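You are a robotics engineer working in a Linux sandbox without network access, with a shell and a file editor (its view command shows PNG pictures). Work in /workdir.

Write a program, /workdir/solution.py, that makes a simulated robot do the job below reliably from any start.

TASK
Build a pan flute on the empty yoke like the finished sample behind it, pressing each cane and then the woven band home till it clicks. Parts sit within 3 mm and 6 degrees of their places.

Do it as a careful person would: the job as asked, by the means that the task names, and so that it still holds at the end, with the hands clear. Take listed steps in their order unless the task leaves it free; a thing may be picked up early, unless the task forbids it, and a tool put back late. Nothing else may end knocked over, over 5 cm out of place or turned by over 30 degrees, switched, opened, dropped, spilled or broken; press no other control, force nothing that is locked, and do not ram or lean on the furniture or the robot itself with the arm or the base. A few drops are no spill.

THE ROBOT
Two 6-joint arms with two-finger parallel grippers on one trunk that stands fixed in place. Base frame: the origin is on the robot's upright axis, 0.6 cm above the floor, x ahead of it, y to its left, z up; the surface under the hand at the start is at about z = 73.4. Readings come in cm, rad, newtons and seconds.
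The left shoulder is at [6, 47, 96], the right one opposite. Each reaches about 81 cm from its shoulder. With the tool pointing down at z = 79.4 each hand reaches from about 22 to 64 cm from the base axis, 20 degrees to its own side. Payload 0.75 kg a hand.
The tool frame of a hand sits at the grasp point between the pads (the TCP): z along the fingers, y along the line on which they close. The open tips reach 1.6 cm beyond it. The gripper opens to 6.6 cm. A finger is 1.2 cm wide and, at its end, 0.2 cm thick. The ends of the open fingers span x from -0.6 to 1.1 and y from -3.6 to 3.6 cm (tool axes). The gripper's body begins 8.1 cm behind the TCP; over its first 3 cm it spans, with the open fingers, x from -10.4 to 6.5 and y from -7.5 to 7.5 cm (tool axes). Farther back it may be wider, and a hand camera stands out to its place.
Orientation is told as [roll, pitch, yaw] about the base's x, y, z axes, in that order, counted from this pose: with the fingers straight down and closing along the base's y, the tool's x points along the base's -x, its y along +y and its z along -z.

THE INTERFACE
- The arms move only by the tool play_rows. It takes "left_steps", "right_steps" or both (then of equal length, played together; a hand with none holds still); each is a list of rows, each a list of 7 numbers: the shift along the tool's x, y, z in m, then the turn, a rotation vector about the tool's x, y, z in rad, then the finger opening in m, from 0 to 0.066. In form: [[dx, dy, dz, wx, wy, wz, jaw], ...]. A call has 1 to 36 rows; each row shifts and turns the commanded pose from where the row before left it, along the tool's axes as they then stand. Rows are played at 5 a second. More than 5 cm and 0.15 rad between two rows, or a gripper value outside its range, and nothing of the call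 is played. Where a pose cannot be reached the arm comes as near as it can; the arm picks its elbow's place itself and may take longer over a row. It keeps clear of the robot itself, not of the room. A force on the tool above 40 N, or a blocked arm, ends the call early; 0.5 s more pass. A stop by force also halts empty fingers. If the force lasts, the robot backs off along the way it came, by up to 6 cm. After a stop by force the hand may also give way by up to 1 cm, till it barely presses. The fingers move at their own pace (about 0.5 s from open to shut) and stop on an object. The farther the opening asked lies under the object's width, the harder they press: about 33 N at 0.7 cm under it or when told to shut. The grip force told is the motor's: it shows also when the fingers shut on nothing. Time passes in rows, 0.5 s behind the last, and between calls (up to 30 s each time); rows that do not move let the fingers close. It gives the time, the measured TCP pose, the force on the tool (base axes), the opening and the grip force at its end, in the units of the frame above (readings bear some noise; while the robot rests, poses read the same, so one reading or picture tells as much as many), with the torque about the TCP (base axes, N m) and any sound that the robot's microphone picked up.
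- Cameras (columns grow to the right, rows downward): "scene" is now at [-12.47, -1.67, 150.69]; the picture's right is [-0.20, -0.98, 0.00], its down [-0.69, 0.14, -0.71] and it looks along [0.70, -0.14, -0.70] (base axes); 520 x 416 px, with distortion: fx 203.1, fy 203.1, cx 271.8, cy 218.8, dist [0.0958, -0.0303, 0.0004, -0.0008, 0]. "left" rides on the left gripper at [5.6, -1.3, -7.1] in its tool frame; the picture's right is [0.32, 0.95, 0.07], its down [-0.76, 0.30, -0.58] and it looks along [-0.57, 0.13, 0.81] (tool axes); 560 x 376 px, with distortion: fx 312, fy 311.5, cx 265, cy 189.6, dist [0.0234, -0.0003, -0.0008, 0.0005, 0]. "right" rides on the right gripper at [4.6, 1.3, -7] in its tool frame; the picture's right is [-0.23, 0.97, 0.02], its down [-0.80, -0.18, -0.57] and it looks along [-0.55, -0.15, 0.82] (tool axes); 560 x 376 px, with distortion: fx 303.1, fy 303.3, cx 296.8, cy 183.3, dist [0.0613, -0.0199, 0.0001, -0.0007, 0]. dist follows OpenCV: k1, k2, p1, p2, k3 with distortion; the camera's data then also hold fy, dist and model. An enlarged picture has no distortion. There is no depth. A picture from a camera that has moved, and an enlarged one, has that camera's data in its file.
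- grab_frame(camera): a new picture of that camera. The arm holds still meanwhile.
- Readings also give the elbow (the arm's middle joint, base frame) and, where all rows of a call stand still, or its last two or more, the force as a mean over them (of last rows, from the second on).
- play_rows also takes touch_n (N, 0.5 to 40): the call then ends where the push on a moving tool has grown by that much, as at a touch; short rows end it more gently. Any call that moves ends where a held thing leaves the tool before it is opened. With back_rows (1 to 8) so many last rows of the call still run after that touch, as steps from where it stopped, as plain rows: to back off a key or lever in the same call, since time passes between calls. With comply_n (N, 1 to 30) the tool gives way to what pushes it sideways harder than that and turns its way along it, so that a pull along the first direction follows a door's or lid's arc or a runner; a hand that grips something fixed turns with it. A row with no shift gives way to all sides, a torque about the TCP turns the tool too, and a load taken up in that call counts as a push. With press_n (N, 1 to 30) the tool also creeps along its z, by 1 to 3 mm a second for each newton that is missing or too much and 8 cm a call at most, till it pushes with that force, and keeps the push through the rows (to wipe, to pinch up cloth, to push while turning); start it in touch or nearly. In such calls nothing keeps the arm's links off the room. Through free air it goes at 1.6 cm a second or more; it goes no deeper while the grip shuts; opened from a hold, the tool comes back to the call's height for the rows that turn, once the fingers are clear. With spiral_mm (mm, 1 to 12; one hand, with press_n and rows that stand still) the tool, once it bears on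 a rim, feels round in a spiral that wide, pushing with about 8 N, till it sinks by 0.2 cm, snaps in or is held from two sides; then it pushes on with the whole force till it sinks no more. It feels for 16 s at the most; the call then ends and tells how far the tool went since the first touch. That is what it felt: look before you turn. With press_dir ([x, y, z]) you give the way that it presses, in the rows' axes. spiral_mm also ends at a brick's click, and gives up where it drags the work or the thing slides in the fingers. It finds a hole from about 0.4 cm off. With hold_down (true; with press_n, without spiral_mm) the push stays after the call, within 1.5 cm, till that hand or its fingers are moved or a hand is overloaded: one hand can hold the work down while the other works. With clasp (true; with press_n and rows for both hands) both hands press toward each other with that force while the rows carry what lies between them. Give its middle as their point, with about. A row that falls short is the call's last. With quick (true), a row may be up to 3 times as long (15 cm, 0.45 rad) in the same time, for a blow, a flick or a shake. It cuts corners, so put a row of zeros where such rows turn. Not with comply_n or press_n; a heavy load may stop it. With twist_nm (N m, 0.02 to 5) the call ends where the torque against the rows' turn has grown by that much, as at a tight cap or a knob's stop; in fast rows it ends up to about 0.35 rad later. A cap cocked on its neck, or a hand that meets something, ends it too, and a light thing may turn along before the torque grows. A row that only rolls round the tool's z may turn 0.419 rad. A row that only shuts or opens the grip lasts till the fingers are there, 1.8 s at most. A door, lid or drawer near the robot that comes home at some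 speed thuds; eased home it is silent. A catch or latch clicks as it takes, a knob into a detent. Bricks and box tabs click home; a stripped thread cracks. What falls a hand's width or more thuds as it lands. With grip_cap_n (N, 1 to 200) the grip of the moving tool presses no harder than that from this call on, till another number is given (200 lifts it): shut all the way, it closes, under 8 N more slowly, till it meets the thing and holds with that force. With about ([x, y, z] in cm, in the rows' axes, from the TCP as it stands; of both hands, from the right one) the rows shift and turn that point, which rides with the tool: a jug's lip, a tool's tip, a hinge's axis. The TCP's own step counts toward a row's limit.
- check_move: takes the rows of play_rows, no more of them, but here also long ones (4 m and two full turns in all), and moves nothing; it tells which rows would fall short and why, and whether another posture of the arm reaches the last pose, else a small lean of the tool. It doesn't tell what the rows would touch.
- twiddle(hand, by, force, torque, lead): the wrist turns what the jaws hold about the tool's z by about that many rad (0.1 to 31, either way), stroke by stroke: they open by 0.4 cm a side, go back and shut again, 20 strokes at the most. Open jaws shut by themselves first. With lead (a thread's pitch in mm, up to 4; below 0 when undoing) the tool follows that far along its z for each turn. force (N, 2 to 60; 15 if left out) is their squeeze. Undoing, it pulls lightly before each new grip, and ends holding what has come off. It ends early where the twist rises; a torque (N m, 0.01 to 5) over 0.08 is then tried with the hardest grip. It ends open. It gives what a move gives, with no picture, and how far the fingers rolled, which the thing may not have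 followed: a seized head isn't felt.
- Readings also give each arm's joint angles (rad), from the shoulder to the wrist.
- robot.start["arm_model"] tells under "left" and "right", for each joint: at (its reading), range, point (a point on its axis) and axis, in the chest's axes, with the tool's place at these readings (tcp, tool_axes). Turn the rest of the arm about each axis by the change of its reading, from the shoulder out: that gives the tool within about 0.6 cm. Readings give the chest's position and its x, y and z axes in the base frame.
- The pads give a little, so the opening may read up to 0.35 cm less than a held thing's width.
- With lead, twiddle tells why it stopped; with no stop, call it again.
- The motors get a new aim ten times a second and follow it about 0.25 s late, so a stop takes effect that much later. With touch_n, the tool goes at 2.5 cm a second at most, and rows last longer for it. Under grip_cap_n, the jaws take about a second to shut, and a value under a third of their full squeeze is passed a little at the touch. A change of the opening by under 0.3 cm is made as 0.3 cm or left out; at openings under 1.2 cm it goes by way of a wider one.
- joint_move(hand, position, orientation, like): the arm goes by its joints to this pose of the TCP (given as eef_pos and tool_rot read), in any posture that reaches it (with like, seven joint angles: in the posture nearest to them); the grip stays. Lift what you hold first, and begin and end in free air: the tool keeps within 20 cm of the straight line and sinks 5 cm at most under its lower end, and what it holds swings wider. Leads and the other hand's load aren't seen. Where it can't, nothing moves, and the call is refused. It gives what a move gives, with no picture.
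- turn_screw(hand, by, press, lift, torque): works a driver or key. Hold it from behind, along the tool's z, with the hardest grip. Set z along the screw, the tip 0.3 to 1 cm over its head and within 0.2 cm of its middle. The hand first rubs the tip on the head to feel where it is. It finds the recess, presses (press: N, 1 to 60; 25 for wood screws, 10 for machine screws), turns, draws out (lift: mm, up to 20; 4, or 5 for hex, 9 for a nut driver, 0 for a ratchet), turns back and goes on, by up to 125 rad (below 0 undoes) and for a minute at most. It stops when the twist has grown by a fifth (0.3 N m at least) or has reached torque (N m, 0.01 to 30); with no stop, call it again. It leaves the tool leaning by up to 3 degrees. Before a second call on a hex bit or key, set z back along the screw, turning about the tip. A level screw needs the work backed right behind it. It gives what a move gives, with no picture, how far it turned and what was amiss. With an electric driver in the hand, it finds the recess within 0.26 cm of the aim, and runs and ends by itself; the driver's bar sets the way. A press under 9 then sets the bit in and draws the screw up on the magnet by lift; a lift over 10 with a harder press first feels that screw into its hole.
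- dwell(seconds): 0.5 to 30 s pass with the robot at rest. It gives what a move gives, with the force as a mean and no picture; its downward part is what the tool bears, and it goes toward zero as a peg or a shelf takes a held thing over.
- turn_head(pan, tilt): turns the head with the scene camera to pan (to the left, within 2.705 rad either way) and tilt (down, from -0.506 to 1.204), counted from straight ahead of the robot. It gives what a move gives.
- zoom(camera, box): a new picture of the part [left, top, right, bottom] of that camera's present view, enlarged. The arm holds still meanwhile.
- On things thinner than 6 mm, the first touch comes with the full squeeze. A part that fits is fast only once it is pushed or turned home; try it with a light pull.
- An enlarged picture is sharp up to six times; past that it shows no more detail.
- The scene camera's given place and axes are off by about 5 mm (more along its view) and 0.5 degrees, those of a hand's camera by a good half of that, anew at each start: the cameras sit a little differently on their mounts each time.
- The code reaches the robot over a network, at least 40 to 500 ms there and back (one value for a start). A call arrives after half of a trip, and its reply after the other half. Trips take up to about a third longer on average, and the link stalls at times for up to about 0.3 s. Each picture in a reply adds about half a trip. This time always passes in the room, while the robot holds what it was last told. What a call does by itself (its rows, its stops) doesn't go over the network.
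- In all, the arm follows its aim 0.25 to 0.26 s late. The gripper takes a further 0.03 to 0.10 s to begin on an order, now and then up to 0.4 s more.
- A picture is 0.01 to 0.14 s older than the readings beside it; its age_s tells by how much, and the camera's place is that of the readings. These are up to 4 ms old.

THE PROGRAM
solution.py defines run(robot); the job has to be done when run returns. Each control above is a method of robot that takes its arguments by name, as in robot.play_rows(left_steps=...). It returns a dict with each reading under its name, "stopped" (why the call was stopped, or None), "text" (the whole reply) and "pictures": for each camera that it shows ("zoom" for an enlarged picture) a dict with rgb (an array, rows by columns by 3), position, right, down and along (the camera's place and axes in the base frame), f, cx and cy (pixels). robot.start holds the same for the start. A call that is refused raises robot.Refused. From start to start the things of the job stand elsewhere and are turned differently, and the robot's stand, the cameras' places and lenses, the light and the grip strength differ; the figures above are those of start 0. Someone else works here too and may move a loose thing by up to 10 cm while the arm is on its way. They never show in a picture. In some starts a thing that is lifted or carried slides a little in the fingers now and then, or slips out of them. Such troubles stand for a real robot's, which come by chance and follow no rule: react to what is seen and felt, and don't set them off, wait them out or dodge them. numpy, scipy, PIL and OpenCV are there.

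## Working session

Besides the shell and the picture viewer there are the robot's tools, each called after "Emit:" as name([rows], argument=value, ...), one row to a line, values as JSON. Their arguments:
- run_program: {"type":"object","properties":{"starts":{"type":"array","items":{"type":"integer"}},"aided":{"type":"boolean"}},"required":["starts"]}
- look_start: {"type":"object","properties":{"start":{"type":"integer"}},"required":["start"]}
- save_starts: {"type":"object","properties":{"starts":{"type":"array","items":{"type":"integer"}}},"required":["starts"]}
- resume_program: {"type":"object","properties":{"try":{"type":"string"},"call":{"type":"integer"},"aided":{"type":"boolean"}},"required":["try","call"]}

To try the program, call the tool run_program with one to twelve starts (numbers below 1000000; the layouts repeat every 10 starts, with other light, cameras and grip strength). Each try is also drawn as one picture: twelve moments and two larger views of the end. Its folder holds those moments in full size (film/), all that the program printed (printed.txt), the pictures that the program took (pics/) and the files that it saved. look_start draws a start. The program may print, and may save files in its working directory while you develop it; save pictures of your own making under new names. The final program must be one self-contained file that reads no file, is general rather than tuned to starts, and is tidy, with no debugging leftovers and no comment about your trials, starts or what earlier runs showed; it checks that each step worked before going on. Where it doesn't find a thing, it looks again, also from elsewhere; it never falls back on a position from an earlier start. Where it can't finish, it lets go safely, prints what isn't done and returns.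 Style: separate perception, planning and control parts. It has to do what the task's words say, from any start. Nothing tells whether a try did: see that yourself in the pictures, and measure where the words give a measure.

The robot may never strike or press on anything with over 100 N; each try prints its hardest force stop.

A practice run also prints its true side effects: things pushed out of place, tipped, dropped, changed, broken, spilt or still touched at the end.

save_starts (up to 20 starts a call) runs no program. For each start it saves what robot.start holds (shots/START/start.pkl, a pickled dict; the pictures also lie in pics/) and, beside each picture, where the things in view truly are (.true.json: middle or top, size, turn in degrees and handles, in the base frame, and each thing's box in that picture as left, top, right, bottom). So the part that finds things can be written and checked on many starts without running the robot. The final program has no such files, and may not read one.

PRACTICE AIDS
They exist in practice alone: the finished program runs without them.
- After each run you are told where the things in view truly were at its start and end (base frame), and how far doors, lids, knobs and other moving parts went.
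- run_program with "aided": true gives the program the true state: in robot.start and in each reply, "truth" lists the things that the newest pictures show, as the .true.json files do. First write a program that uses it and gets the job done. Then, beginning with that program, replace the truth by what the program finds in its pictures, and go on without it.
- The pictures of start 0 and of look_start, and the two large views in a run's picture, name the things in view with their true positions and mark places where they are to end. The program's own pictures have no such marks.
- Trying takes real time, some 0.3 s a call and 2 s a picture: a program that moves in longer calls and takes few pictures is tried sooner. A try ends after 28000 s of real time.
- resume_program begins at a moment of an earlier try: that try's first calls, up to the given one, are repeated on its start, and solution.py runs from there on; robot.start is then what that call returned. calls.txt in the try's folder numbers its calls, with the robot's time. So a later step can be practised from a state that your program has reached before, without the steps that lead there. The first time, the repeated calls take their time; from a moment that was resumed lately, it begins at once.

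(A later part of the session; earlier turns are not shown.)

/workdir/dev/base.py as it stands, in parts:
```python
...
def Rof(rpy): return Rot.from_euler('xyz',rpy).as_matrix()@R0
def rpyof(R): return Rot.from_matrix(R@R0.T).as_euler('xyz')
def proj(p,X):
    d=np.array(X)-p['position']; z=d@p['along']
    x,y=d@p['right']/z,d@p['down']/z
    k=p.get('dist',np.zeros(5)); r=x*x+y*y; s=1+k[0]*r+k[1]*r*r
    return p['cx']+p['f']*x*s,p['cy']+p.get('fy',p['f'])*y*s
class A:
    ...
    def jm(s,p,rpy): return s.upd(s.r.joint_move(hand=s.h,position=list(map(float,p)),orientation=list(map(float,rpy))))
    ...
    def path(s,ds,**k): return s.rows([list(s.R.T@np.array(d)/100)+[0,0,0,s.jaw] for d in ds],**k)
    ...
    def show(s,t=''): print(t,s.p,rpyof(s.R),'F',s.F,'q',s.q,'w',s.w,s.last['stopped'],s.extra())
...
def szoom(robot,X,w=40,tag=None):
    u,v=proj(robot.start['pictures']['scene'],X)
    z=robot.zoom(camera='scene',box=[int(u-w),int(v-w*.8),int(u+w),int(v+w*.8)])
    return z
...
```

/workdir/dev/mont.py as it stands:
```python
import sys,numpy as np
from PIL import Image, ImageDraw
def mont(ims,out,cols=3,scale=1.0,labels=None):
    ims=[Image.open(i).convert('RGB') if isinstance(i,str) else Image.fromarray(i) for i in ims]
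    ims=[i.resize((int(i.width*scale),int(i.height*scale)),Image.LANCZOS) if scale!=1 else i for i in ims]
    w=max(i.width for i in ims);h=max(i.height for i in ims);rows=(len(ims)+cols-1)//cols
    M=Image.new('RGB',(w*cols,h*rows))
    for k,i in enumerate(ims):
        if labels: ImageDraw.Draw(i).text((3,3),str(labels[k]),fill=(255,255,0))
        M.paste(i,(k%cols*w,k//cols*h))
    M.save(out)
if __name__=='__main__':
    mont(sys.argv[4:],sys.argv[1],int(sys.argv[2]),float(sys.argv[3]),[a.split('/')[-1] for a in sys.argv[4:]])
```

```bash
cd /workdir; head -44 runs/003_start0/printed.txt | cut -c1-125;  ls runs/003_start0/pics/*.png | tr '\n' ' '; python3 dev/mont.py dev/m.png 3 1 runs/003_start0/pics/00*_zoom.png runs/003_start0/pics/010_left.png runs/003_start0/pics/020_right.png
```

```text
 [ 44.61 -15.34  96.02] [-0.017  0.023 -0.007] F [-7.7 -6.  -2.5] q [0.686 0.545 0.    1.114 0.002 1.513 0.691] w 6.59 None 
 [ 44.8  -15.18  96.  ] [-0.019 -0.014 -1.564] F [-2.  -2.3 -0.4] q [0.686 0.55  0.    1.105 0.002 1.511 2.25 ] w 6.59 None 
 [ 38.18 -15.11  98.97] [ 0.766 -0.032 -1.569] F [ 4.1  6.2 -0.1] q [ 1.054  0.122  0.     1.85  -0.852  0.955  3.047] w 6.59
 [ 50.69 -15.2   93.94] [-0.016 -0.02  -1.578] F [-10.4  -8.7  -3.1] q [ 0.62   0.782  0.     0.761 -0.005  1.623  2.197] w 6
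 [ 30.08  15.07 102.08] [ 0.001 -0.974 -0.953] F [ 4.  -3.7  0.5] q [ 0.906 -0.312  0.     2.332  0.237  0.152 -0.262] w 6.59
axis 0
1 [ 50.83 -15.05  93.93] [-0.018 -0.017 -1.576] F [-12.1  -7.6  -2.3] q [ 0.62   0.792  0.     0.744 -0.003  1.63   2.196] w 
1 [ 50.96 -14.97  93.95] [-0.018 -0.017 -1.574] F [-11.2  -8.   -2.1] q [ 0.621  0.803  0.     0.724 -0.003  1.641  2.194] w 
1 [ 51.2  -15.03  93.9 ] [-0.018 -0.017 -1.574] F [-12.   -7.9  -3.1] q [ 0.618  0.815  0.     0.702 -0.003  1.649  2.19 ] w 
1 [ 51.45 -14.96  93.9 ] [-0.018 -0.017 -1.574] F [-11.2  -7.9  -2.6] q [ 0.616  0.829  0.     0.674 -0.003  1.662  2.189] w 
1 [ 51.67 -15.02  93.9 ] [-0.018 -0.017 -1.574] F [-12.3  -8.4  -3.3] q [ 0.613  0.841  0.     0.653 -0.003  1.672  2.185] w 
1 [ 51.79 -15.03  93.91] [-0.018 -0.017 -1.574] F [-11.9  -7.7  -3. ] q [ 0.611  0.848  0.     0.637 -0.003  1.679  2.183] w 
1 [ 51.98 -15.05  93.93] [-0.018 -0.017 -1.574] F [-12.1  -8.9  -2.1] q [ 0.609  0.86   0.     0.614 -0.003  1.689  2.182] w 
1 [ 52.19 -14.96  93.85] [-0.018 -0.017 -1.574] F [-12.5  -7.7  -3.1] q [ 0.607  0.876  0.     0.586 -0.003  1.702  2.182] w 
-1 [ 52.2  -14.98  93.63] [-0.018 -0.017 -1.574] F [6.8 4.6 2.5] q [ 0.607  0.876  0.     0.597 -0.003  1.693  2.182] w 6.59 
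-1 [ 52.08 -15.05  93.21] [-0.024 -0.022 -1.574] F [11.5  7.   2.1] q [ 0.607  0.874  0.     0.614 -0.003  1.686  2.182] w 6.
-1 [ 51.94 -15.14  92.73] [-0.031 -0.028 -1.574] F [13.5  9.9  2.6] q [ 0.607  0.871  0.     0.637 -0.003  1.674  2.182] w 6.
-1 [ 51.83 -15.22  92.8 ] [-0.03  -0.026 -1.575] F [14.   9.1  2.1] q [ 0.607  0.859  0.     0.656 -0.003  1.665  2.182] w 6.
-1 [ 51.65 -15.35  92.79] [-0.03  -0.026 -1.575] F [14.2  8.5  1.7] q [ 0.607  0.845  0.     0.684 -0.003  1.653  2.182] w 6.
-1 [ 51.42 -15.36  92.8 ] [-0.03  -0.026 -1.573] F [12.1  7.4  1.2] q [ 0.611  0.831  0.     0.709 -0.003  1.642  2.182] w 6.
-1 [ 51.29 -15.34  92.85] [-0.03  -0.026 -1.573] F [14.5  7.7  0.9] q [ 0.611  0.822  0.     0.723 -0.003  1.635  2.183] w 6.
-1 [ 51.04 -15.32  92.79] [-0.03  -0.026 -1.571] F [13.2  8.8  1.3] q [ 0.614  0.812  0.     0.745 -0.003  1.623  2.185] w 6.
axis 1
1 [ 50.9  -15.22  92.78] [-0.032 -0.028 -1.571] F [ 1.   0.2 -2.5] q [ 0.618  0.812  0.     0.745 -0.003  1.627  2.189] w 6.5
1 [ 50.9  -14.98  93.34] [-0.028 -0.021 -1.569] F [-6.7 -5.3 -3.2] q [0.62  0.812 0.    0.726 0.    1.637 2.189] w 6.59 None 
1 [ 50.86 -14.8   93.45] [-0.026 -0.019 -1.569] F [-8.3 -5.9 -1.8] q [0.623 0.812 0.    0.723 0.    1.639 2.192] w 6.59 None 
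1 [ 50.84 -14.56  93.89] [-0.019 -0.016 -1.571] F [-11.5  -8.3  -2.7] q [0.627 0.815 0.    0.702 0.    1.649 2.196] w 6.59 No
1 [ 50.85 -14.41  93.95] [-0.019 -0.016 -1.571] F [-11.8  -8.9  -2.8] q [0.628 0.82  0.    0.689 0.    1.655 2.199] w 6.59 No
1 [ 50.87 -14.25  93.86] [-0.019 -0.016 -1.571] F [-11.2  -8.9  -2.2] q [0.632 0.827 0.    0.679 0.    1.66  2.201] w 6.59 No
1 [ 50.93 -14.    93.86] [-0.019 -0.016 -1.571] F [-11.5  -8.7  -3.5] q [0.634 0.841 0.    0.654 0.    1.67  2.204] w 6.59 No
1 [ 50.88 -13.79  93.88] [-0.019 -0.016 -1.571] F [-11.4  -9.2  -3. ] q [0.637 0.846 0.    0.644 0.    1.677 2.208] w 6.59 No
-1 [ 50.88 -13.78  93.88] [-0.019 -0.016 -1.571] F [-5.  -3.4 -1. ] q [0.637 0.848 0.    0.641 0.    1.677 2.208] w 6.59 None
-1 [ 50.88 -13.77  93.57] [-0.019 -0.016 -1.571] F [6.8 5.2 2.7] q [0.637 0.846 0.    0.653 0.    1.667 2.208] w 6.59 None 
-1 [ 50.8  -13.86  93.24] [-0.024 -0.019 -1.571] F [8.4 7.  1.7] q [0.637 0.846 0.    0.665 0.    1.662 2.208] w 6.59 None 
-1 [ 50.76 -14.12  92.74] [-0.031 -0.026 -1.572] F [13.4 10.3  1.7] q [0.634 0.845 0.    0.684 0.    1.653 2.206] w 6.59 None
-1 [ 50.81 -14.37  92.75] [-0.033 -0.026 -1.572] F [13.6  9.4  1.3] q [0.63  0.838 0.    0.698 0.    1.646 2.203] w 6.59 None
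-1 [ 50.82 -14.51  92.73] [-0.031 -0.026 -1.572] F [12.9  9.4  1.2] q [0.628 0.831 0.    0.712 0.    1.639 2.201] w 6.59 None
-1 [ 50.78 -14.72  92.78] [-0.031 -0.024 -1.572] F [12.5 10.5  0.9] q [0.625 0.82  0.    0.73  0.    1.63  2.197] w 6.59 None
-1 [ 50.75 -14.91  92.81] [-0.031 -0.024 -1.572] F [13.2  9.1  2.3] q [0.623 0.812 0.    0.745 0.    1.625 2.194] w 6.59 None
axis 2
1 [ 50.73 -14.92  92.8 ] [-0.033 -0.026 -1.573] F [ 8.1  7.  -0.4] q [0.623 0.812 0.    0.745 0.    1.627 2.194] w 6.59 None 
1 [ 50.64 -14.99  92.84] [-0.037 -0.028 -1.571] F [ 4.6  3.6 -2.2] q [0.623 0.812 0.    0.744 0.    1.632 2.194] w 6.59 None 
1 [ 50.55 -15.08  92.97] [-0.042 -0.031 -1.571] F [-0.7  0.6 -3.8] q [0.623 0.812 0.    0.74  0.    1.642 2.194] w 6.59 None 
1 [ 50.57 -15.04  93.25] [-0.04  -0.03  -1.571] F [ 5.   2.9 -1.2] q [0.623 0.81  0.    0.731 0.    1.648 2.194] w 6.59 None 
runs/003_start0/pics/000_left.png runs/003_start0/pics/000_right.png runs/003_start0/pics/000_scene.png runs/003_start0/pics/003_zoom.png runs/003_start0/pics/006_zoom.png runs/003_start0/pics/008_zoom.png runs/003_start0/pics/012_left.png runs/003_start0/pics/023_right.png runs/003_start0/pics/034_right.png runs/003_start0/pics/044_right.png runs/003_start0/pics/055_right.png runs/003_start0/pics/065_right.png runs/003_start0/pics/076_right.png Traceback (most recent call last):
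  File "/workdir/dev/mont.py", line 13, in <module>
    mont(sys.argv[4:],sys.argv[1],int(sys.argv[2]),float(sys.argv[3]),[a.split('/')[-1] for a in sys.argv[4:]])
    ~~~~^^^^^^^^^^^^^^^^^^^^^^^^^^^^^^^^^^^^^^^^^^^^^^^^^^^^^^^^^^^^^^^^^^^^^^^^^^^^^^^^^^^^^^^^^^^^^^^^^^^^^^^
  File "/workdir/dev/mont.py", line 4, in mont
    ims=[Image.open(i).convert('RGB') if isinstance(i,str) else Image.fromarray(i) for i in ims]
         ~~~~~~~~~~^^^
    fp = builtins.open(filename, "rb")
FileNotFoundError: [Errno 2] No such file or directory: 'runs/003_start0/pics/010_left.png'
```

View /workdir/dev/m.png

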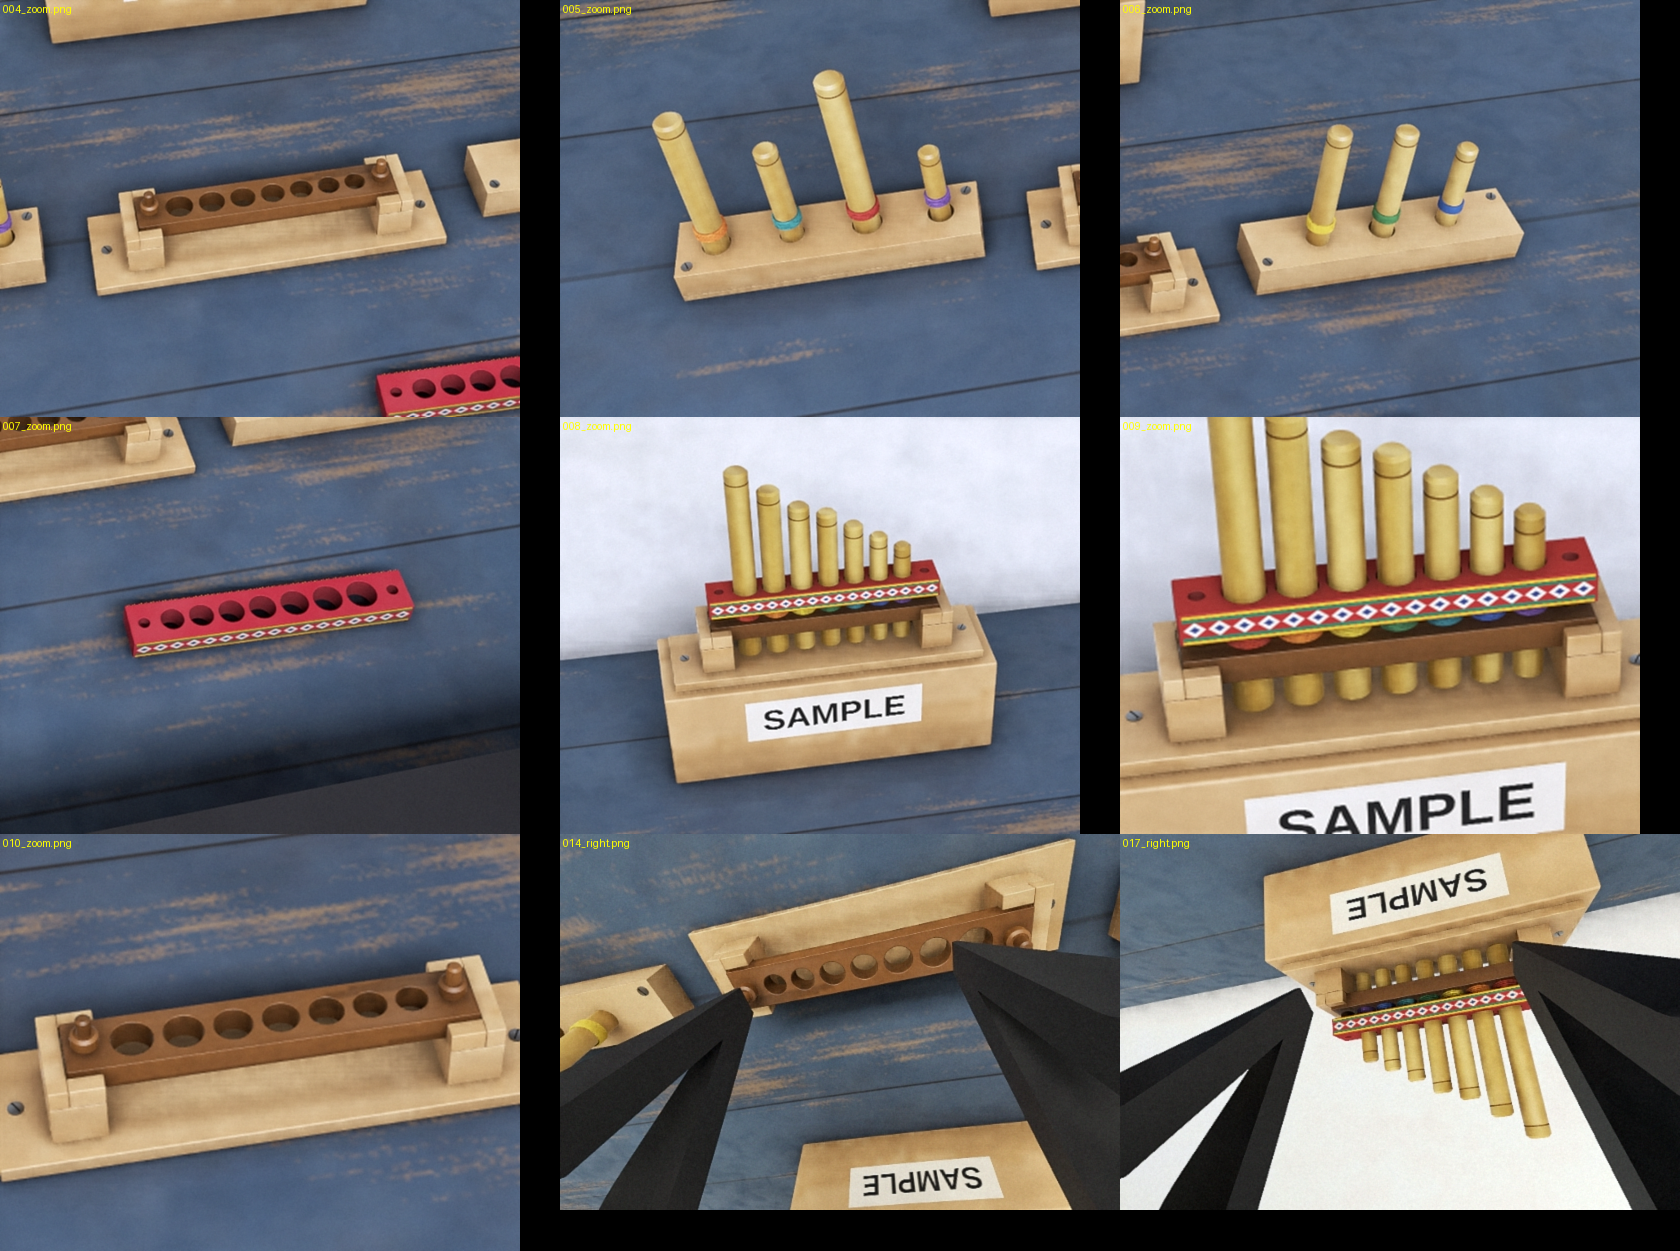

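```bash
cd /workdir; rm dev/m.png; python3 dev/mont.py dev/m.png 3 1 runs/003_start0/pics/00*_zoom.png runs/003_start0/pics/012_left.png runs/003_start0/pics/023_right.png
```

```text
(no output)
```

View /workdir/dev/m.png

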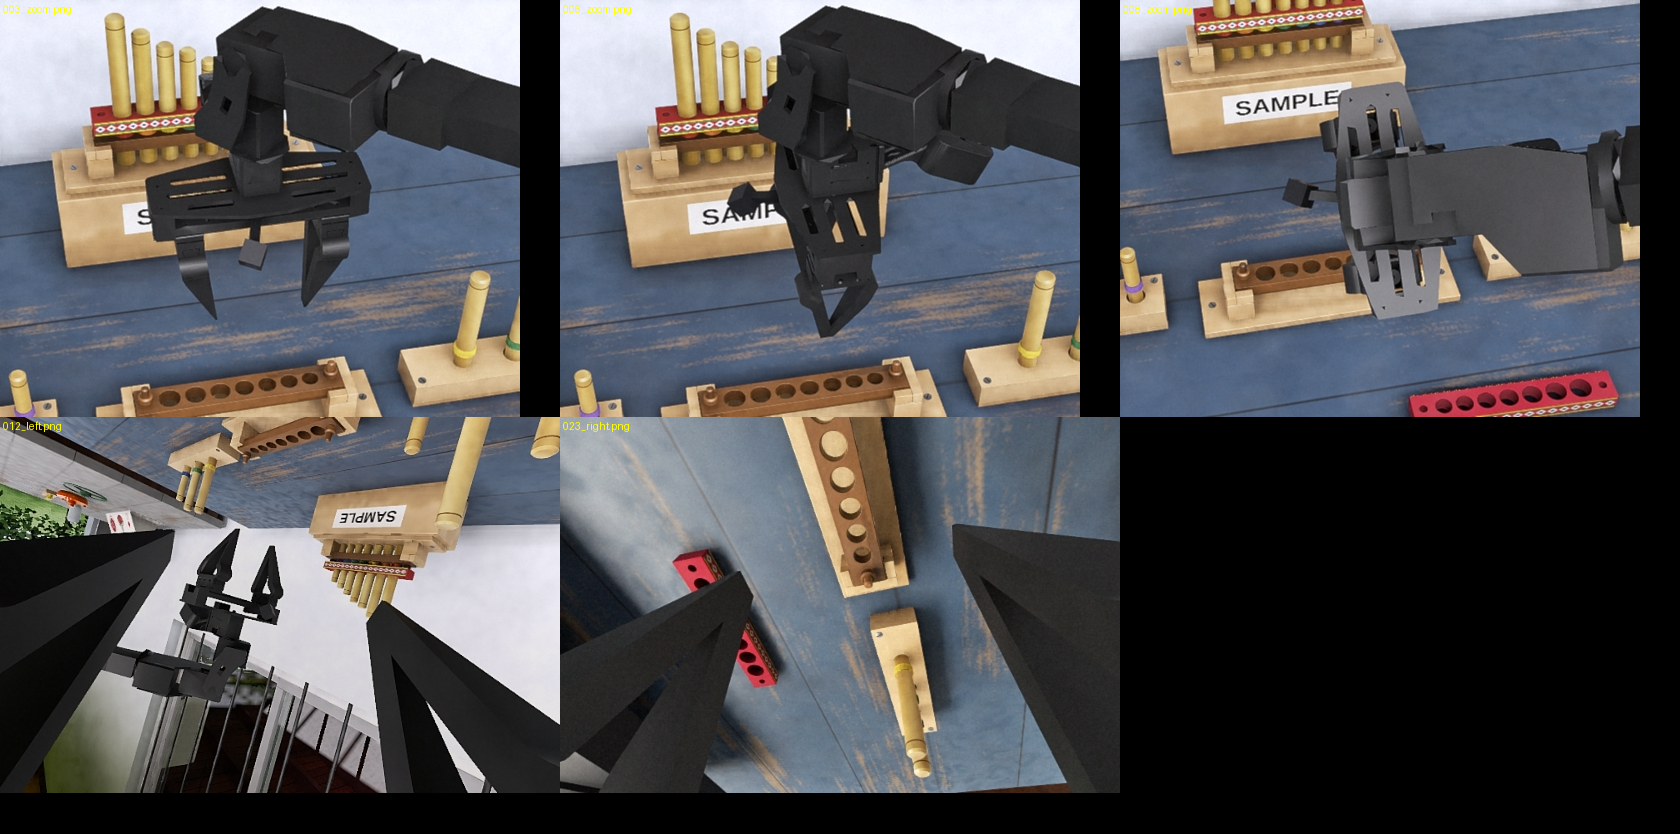

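```bash
cd /workdir; cat > dev/rec.py <<'EOF'
class Rec:
    """development only: logs every call"""
    def __init__(s,robot):
        import pickle
        s._r=robot; s.start=robot.start; s.Refused=robot.Refused; s.log=[('start',{},s._slim(robot.start))]
    def _slim(s,r):
        r=dict(r); r['pictures']={c:{k:v for k,v in p.items() if k!='rgb'} for c,p in (r.get('pictures') or {}).items()}
        return r
    def __getattr__(s,n):
        f=getattr(s._r,n)
        def g(**k):
            r=f(**k); s.log.append((n,k,s._slim(r))); return r
        return g
    def save(s):
        import pickle
        pickle.dump(s.log,open('log.pkl','wb'))
EOF
cat dev/base.py dev/rec.py - > solution.py <<'EOF'
def run(robot):
    robot=Rec(robot)
    L=A(robot,'left');R=A(robot,'right')
    L.jm([35,50,105],[0,0,0])
    C=robot.start['pictures']['scene']['position']
    P=np.array([35,-8,105.]); d=(P-C)/np.linalg.norm(P-C)
    z=np.cross([0,0,1],d); z/=np.linalg.norm(z)
    for Rm in (np.c_[np.cross(d,z),d,z],np.c_[d,np.cross(z,d),z],np.c_[-d,np.cross(z,-d),z]):
        try:
            R.jm(P,rpyof(Rm)); R.show(); szoom(robot,R.p-R.R[:,2]*5.5,45)
        except robot.Refused as e: print(e)
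    R.jm([35,-65,105],[0,0,0])
    for X in ([51.2,-15,77],[52.4,12,80],[52,-42,80],[34.4,-28.9,74],[80,-15,88]): szoom(robot,X,40)
    for p,o in [([49,-15,90],[0,0.15,0]),([44,-15,86],[0,0,0]),([56,-15,88],[0,0.55,0]),([52,-20,83],[0,0.4,0]),([52,-10,83],[0,0.4,0]),([51,-15,90],[0,0,-1.571]),([51,-10,86],[0,0,-1.571]),([51,-20,88],[0,0,1.571]),([53,-15,90],[0,0,2.8]),([42,-15,80],[0,-0.4,0]),([40,-15,92],[0,0,0]),([38,-29,84],[0,0.5,0]),([35,-29,81],[0,0,1.5]),([40,-42,90],[0,0,0]),([42,-42,84],[0,-0.5,0]),([42,-42,96],[0,0,0]),([52,-42,95],[0,0.2,0]),([52,-37,95],[0,0,-1.571]),([52,-45,95],[0,0,1.571])]:
        try:
            R.jm(p,o); robot.grab_frame(camera='right')
        except robot.Refused as e: print(p,o,e)
    R.jm([35,-65,105],[0,0,0])
    for p,o in [([42,12,95],[0,0,0]),([42,12,85],[0,-0.5,0]),([42,12,98],[0,0,0]),([52,12,97],[0,0.2,0]),([52,15,97],[0,0,-1.571]),([52,7,97],[0,0,1.571]),([51,-15,97],[0,0,1.571]),([51,-20,90],[0,0,1.571]),([51,-12,90],[0,0,-1.571]),([51,-12,100],[0,0,-1.571])]:
        try:
            L.jm(p,o); robot.grab_frame(camera='left')
        except robot.Refused as e: print(p,o,e)
    for w in (0.04,0.02,0.0):
        L.jaw=w; L.path([[0,0,0]]*2); robot.grab_frame(camera='left')
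    robot.save()
EOF
```

```text
(no output)
```

Emit:
run_program(starts=[0], aided=true)

```text
start 0: the program ran to its end; ended at 77 s after 70 calls; force stops 0; side effects: none; picture: runs/004_start0/film.png
truly, at the start (base frame, cm): red-banded cane middle [52.4, 9.4, 82.2], turned -91.0 degrees; orange-banded cane middle [52.5, 19.8, 81.3], turned -91.0 degrees; yellow-banded cane middle [52.0, -36.8, 80.5], turned -91.0 degrees; green-banded cane middle [51.9, -42.0, 80.1], turned -91.0 degrees; teal-banded cane middle [52.5, 14.6, 79.4], turned -91.0 degrees; blue-banded cane middle [51.9, -47.2, 78.8], turned -91.0 degrees; purple-banded cane middle [52.4, 4.2, 78.3], turned -91.0 degrees; woven band middle [34.4, -28.9, 74.2], turned 87.0 degrees; flute yoke middle [51.2, -15.0, 78.1], turned -91.0 degrees
truly, at the end (base frame, cm): red-banded cane middle [52.4, 9.4, 82.2], turned -91.0 degrees; orange-banded cane middle [52.5, 19.8, 81.3], turned -91.0 degrees; yellow-banded cane middle [52.0, -36.8, 80.5], turned -91.0 degrees; green-banded cane middle [51.9, -42.0, 80.1], turned -91.0 degrees; teal-banded cane middle [52.5, 14.6, 79.4], turned -91.0 degrees; blue-banded cane middle [51.9, -47.2, 78.8], turned -91.0 degrees; purple-banded cane middle [52.4, 4.2, 78.3], turned -91.0 degrees; woven band middle [34.4, -28.9, 74.2], turned 87.0 degrees; flute yoke middle [51.2, -15.0, 78.1], turned -91.0 degrees; finished sample flute middle [80.2, -15.3, 91.6], turned -91.0 degrees
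 [ 34.85  -7.82 104.3 ] [-1.55   0.81   3.033] F [1.7 1.7 0.4] q [0.634 0.155 0.    2.152 2.126 1.026 1.442] w 6.59 None 
 [ 34.97  -7.88 104.18] [-1.548 -0.766  2.997] F [ 1.6  1.2 -0.5] q [0.632 0.155 0.    2.155 2.131 1.021 3.012] w 6.59 None 
 [ 34.93  -7.89 104.17] [ 1.548  0.782 -0.145] F [ 0.9  0.7 -0.1] q [ 0.632  0.155  0.     2.155  2.131  1.025 -0.113] w 6.59 None 
[56, -15, 88] [0, 0.55, 0] it found no way there; nothing moved
[52, -10, 83] [0, 0.4, 0] it found no way there; nothing moved
[52, 12, 97] [0, 0.2, 0] it found no way there; nothing moved
[52, 7, 97] [0, 0, 1.571] it found no way there; nothing moved
[51, -15, 97] [0, 0, 1.571] it found no way there; nothing moved
[51, -20, 90] [0, 0, 1.571] it found no way there; nothing moved
[51, -12, 90] [0, 0, -1.571] it found no way there; nothing moved
[51, -12, 100] [0, 0, -1.571] it found no way there; nothing moved
```

```bash
cd /workdir; ls runs/004_start0 runs/004_start0/pics/*.png | sed 's/.*\///' | tr '\n' ' '; python3 - <<'EOF'
import sys,json,glob,pickle,cv2,numpy as np
sys.path.insert(0,'dev')
from base import *
from mont import mont
log=pickle.load(open(glob.glob('runs/004_start0/**/log.pkl',recursive=True)[0],'rb'))
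zs=sorted(glob.glob('runs/004_start0/pics/*zoom.png'))
ims=[];k=0
for n,a,r in log:
    if 'right_eef_pos' in r: P=np.array(r['right_eef_pos']);R=Rof(r['right_tool_rot'])
    if n=='zoom' and k<3:
        p=r['pictures']['zoom'];im=cv2.imread(zs[k])[:,:,::-1]
        ax=0 if k==0 else 1
        S=36
        zz,aa=np.meshgrid(np.arange(-17*S,4*S)/S,np.arange(-12*S,9*S)/S)
        X=P+zz[...,None]*R[:,2]+aa[...,None]*R[:,ax]
        u,v=proj(p,X)
        o=cv2.remap(np.ascontiguousarray(im),u.astype('f4'),v.astype('f4'),cv2.INTER_CUBIC)
        o=(255*(o/255.)**0.55).astype('u1')
        for i in range(21):
            for j in range(21): cv2.circle(o,(i*S,j*S),3 if (i==17 and j==12) else 1,(255,0,0) if (i-17)%5==0 or (j-12)%5==0 else (255,255,0),-1)
        ims.append(o);k+=1
mont(ims[:2],'dev/m.png',2)
EOF
```

```text
000_left.png 000_right.png 000_scene.png 004_zoom.png 006_zoom.png 009_zoom.png 011_zoom.png 012_zoom.png 013_zoom.png 014_zoom.png 016_zoom.png 018_right.png 020_right.png 024_right.png 027_right.png 030_right.png 033_right.png 035_right.png 038_right.png 040_right.png 042_right.png 045_right.png 047_right.png 049_right.png 052_right.png 054_right.png 056_right.png 059_right.png 062_left.png 065_left.png 067_left.png 071_left.png 078_left.png 080_left.png 083_left.png  004_start0: calls.txt film film.png log.pkl pics printed.txt solution.py 
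```

View /workdir/dev/m.png

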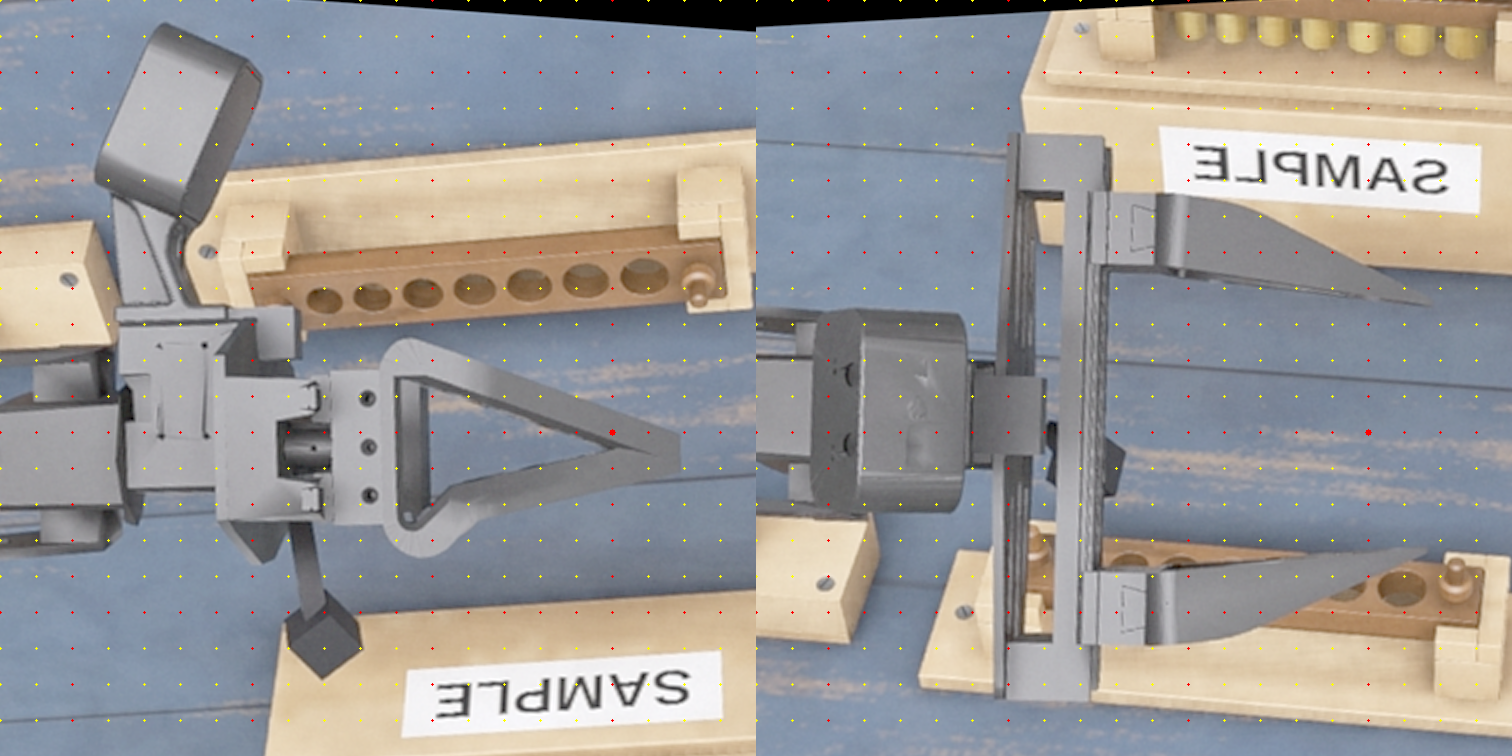

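Emit:
save_starts(starts=[20,21,22,23,24,25,26,27,28,29,30,31,32,33,34,35,36,37,38,39])

```text
shots/20: start.pkl, pics/000_scene.true.json, pics/000_right.true.json, pics/000_left.true.json
shots/21: start.pkl, pics/000_scene.true.json, pics/000_right.true.json, pics/000_left.true.json
shots/22: start.pkl, pics/000_scene.true.json, pics/000_right.true.json, pics/000_left.true.json
shots/23: start.pkl, pics/000_scene.true.json, pics/000_right.true.json, pics/000_left.true.json
shots/24: start.pkl, pics/000_scene.true.json, pics/000_right.true.json, pics/000_left.true.json
shots/25: start.pkl, pics/000_scene.true.json, pics/000_right.true.json, pics/000_left.true.json
shots/26: start.pkl, pics/000_scene.true.json, pics/000_right.true.json, pics/000_left.true.json
shots/27: start.pkl, pics/000_scene.true.json, pics/000_right.true.json, pics/000_left.true.json
shots/28: start.pkl, pics/000_scene.true.json, pics/000_right.true.json, pics/000_left.true.json
shots/29: start.pkl, pics/000_scene.true.json, pics/000_right.true.json, pics/000_left.true.json
shots/30: start.pkl, pics/000_scene.true.json, pics/000_right.true.json, pics/000_left.true.json
shots/31: start.pkl, pics/000_scene.true.json, pics/000_right.true.json, pics/000_left.true.json
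shots/32: start.pkl, pics/000_scene.true.json, pics/000_right.true.json, pics/000_left.true.json
shots/33: start.pkl, pics/000_scene.true.json, pics/000_right.true.json, pics/000_left.true.json
shots/34: start.pkl, pics/000_scene.true.json, pics/000_right.true.json, pics/000_left.true.json
shots/35: start.pkl, pics/000_scene.true.json, pics/000_right.true.json, pics/000_left.true.json
shots/36: start.pkl, pics/000_scene.true.json, pics/000_right.true.json, pics/000_left.true.json
shots/37: start.pkl, pics/000_scene.true.json, pics/000_right.true.json, pics/000_left.true.json
shots/38: start.pkl, pics/000_scene.true.json, pics/000_right.true.json, pics/000_left.true.json
shots/39: start.pkl, pics/000_scene.true.json, pics/000_right.true.json, pics/000_left.true.json
```

Emit:
save_starts(starts=[40,41,42,43,44,45,46,47,48,49,50,51,52,53,54,55,56,57,58,59])

```text
shots/40: start.pkl, pics/000_scene.true.json, pics/000_right.true.json, pics/000_left.true.json
shots/41: start.pkl, pics/000_scene.true.json, pics/000_right.true.json, pics/000_left.true.json
shots/42: start.pkl, pics/000_scene.true.json, pics/000_right.true.json, pics/000_left.true.json
shots/43: start.pkl, pics/000_scene.true.json, pics/000_right.true.json, pics/000_left.true.json
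shots/44: start.pkl, pics/000_scene.true.json, pics/000_right.true.json, pics/000_left.true.json
shots/45: start.pkl, pics/000_scene.true.json, pics/000_right.true.json, pics/000_left.true.json
shots/46: start.pkl, pics/000_scene.true.json, pics/000_right.true.json, pics/000_left.true.json
shots/47: start.pkl, pics/000_scene.true.json, pics/000_right.true.json, pics/000_left.true.json
shots/48: start.pkl, pics/000_scene.true.json, pics/000_right.true.json, pics/000_left.true.json
shots/49: start.pkl, pics/000_scene.true.json, pics/000_right.true.json, pics/000_left.true.json
shots/50: start.pkl, pics/000_scene.true.json, pics/000_right.true.json, pics/000_left.true.json
shots/51: start.pkl, pics/000_scene.true.json, pics/000_right.true.json, pics/000_left.true.json
shots/52: start.pkl, pics/000_scene.true.json, pics/000_right.true.json, pics/000_left.true.json
shots/53: start.pkl, pics/000_scene.true.json, pics/000_right.true.json, pics/000_left.true.json
shots/54: start.pkl, pics/000_scene.true.json, pics/000_right.true.json, pics/000_left.true.json
shots/55: start.pkl, pics/000_scene.true.json, pics/000_right.true.json, pics/000_left.true.json
shots/56: start.pkl, pics/000_scene.true.json, pics/000_right.true.json, pics/000_left.true.json
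shots/57: start.pkl, pics/000_scene.true.json, pics/000_right.true.json, pics/000_left.true.json
shots/58: start.pkl, pics/000_scene.true.json, pics/000_right.true.json, pics/000_left.true.json
shots/59: start.pkl, pics/000_scene.true.json, pics/000_right.true.json, pics/000_left.true.json
```

```bash
cd /workdir
python3 - <<'EOF'
import json,pickle,numpy as np
for l in range(10):
    out=set();bands=set()
    for s in range(l,60,10):
        T={}
        for c in ['scene','left','right']:
            for t in json.load(open(f'shots/{s}/pics/000_{c}.true.json'))['things']: T[t['name']]=t
        cs=sorted([t['centre'][:2] for n,t in T.items() if 'cane' in n],key=lambda c:c[1])
        if len(cs)<7: continue
        a,b=np.array(cs[0]),np.array(cs[-1]);u=(b-a)/np.linalg.norm(b-a)
        y=a+32.2*u-1.05*np.array([u[1],-u[0]])
        B=T.get('woven band')
        out.add((round(y[0]),round(y[1]))+((round(B['centre'][0]),round(B['centre'][1]),B['yaw']) if B else ()))
    print(l,sorted(out))
P={'left':[],'right':[]};C={'left':[],'right':[]}
import sys;sys.path.insert(0,'dev')
from base import *
for s in range(60):
    d=pickle.load(open(f'shots/{s}/start.pkl','rb'))
    for h in P:
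        P[h].append(d[h+'_eef_pos']+d[h+'_tool_rot']);R=Rof(d[h+'_tool_rot']);p=d['pictures'][h]
        C[h].append(np.r_[R.T@(p['position']-d[h+'_eef_pos']),R.T@p['along'],R.T@p['right'],p['f']])
for h in P: print(h,np.min(P[h],0),np.max(P[h],0));print(np.min(C[h],0),np.max(C[h],0),sep='\n')
from mont import mont
mont([pickle.load(open(f'shots/{s}/start.pkl','rb'))['pictures'][h]['rgb'] for s in range(1,9) for h in P],'dev/m.png',4,0.65)
EOF
```

```text
0 [(51, -15, 34, -29, 87.0)]
1 [(52, -14, 42, -25, -70.0)]
2 [(54, -17, 35, -27, -77.0)]
3 [(53, 2, 42, -24, -90.0), (58, -3, 47, -29, -90.0), (58, -3, 48, -29, -90.0)]
4 [(55, -5, 46, -18, -53.0), (60, -10, 51, -23, -53.0)]
5 [(56, -4, 34, -18, -131.0), (56, 6, 34, -8, -131.0), (61, 11, 39, -3, -131.0)]
6 [(51, 1, 44, -19, -102.0), (57, -9, 50, -29, -102.0)]
7 [(54, -17, 45, -26, -88.0)]
8 [(54, -13, 42, -23, -110.0), (54, -3, 42, -13, -110.0)]
9 [(58, -1, 50, -25, -88.0)]
left [26.39   4.63  96.8   -0.019  0.011 -0.005] [ 41.98   76.89  109.47    0.021   0.025   0.006]
[  4.546  -1.936  -7.484  -0.652   0.071   0.75    0.157   0.933  -0.095 238.8  ]
[  5.69   -0.694  -6.856  -0.499   0.235   0.852   0.358   0.987   0.102 316.6  ]
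right [ 25.88  -76.22   96.12   -0.021   0.009  -0.005] [ 41.13   -4.04  111.36    0.021   0.025   0.007]
[  4.328   0.806  -7.353  -0.646  -0.217   0.747  -0.363   0.932  -0.099 238.3  ]
[  5.661   2.029  -6.748  -0.501  -0.074   0.85   -0.161   0.987   0.111 315.6  ]
```

View /workdir/dev/m.png

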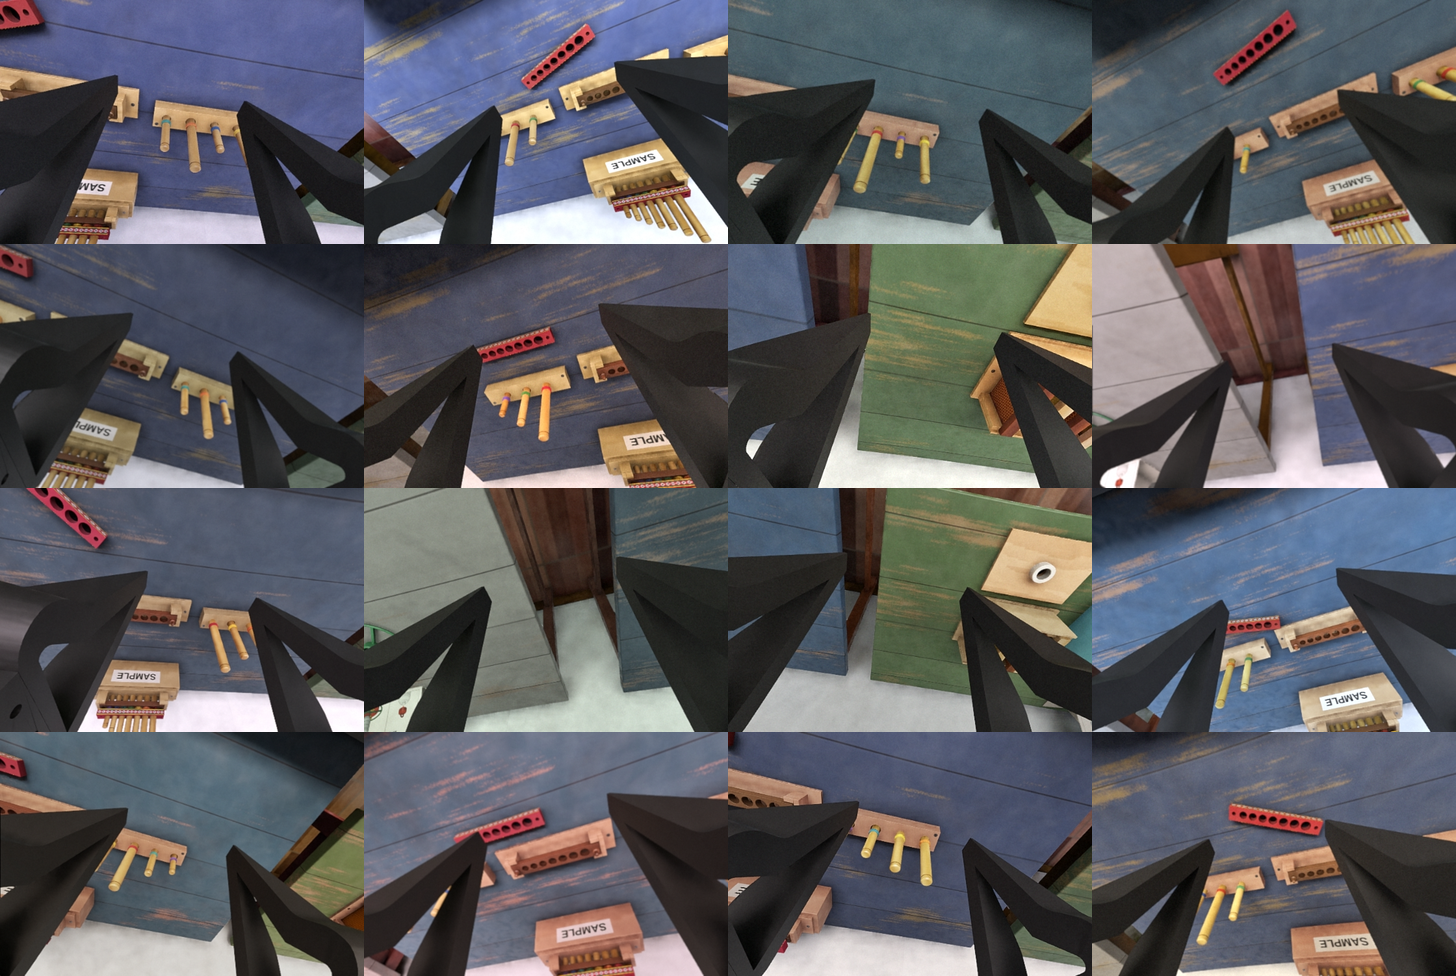

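```bash
cd /workdir; python3 - <<'EOF'
import sys,json,glob,pickle,cv2,numpy as np
sys.path.insert(0,'dev')
from base import *
from mont import mont
def load(f):
    p={k:(np.array(v) if isinstance(v,list) else v) for k,v in json.load(open(f[:-3]+'json')).items()};p['rgb']=np.ascontiguousarray(cv2.imread(f)[:,:,::-1]);return p
D='runs/004_start0/pics/'
a=load(D+'011_zoom.png')['rgb'][135:310,70:460]
a=cv2.resize(a,None,fx=4,fy=4,interpolation=cv2.INTER_CUBIC)
b=np.hstack([load(D+n+'_right.png')['rgb'][:260] for n in ('020','024','033')])
c=np.hstack([load(D+n+'_right.png')['rgb'][:300] for n in ('040','045','052')])
a=np.pad(a,((0,0),(0,b.shape[1]-a.shape[1]),(0,0)))
cv2.imwrite('dev/m.png',np.vstack([a,b,c])[:,:,::-1])
EOF
```

```text
(no output)
```

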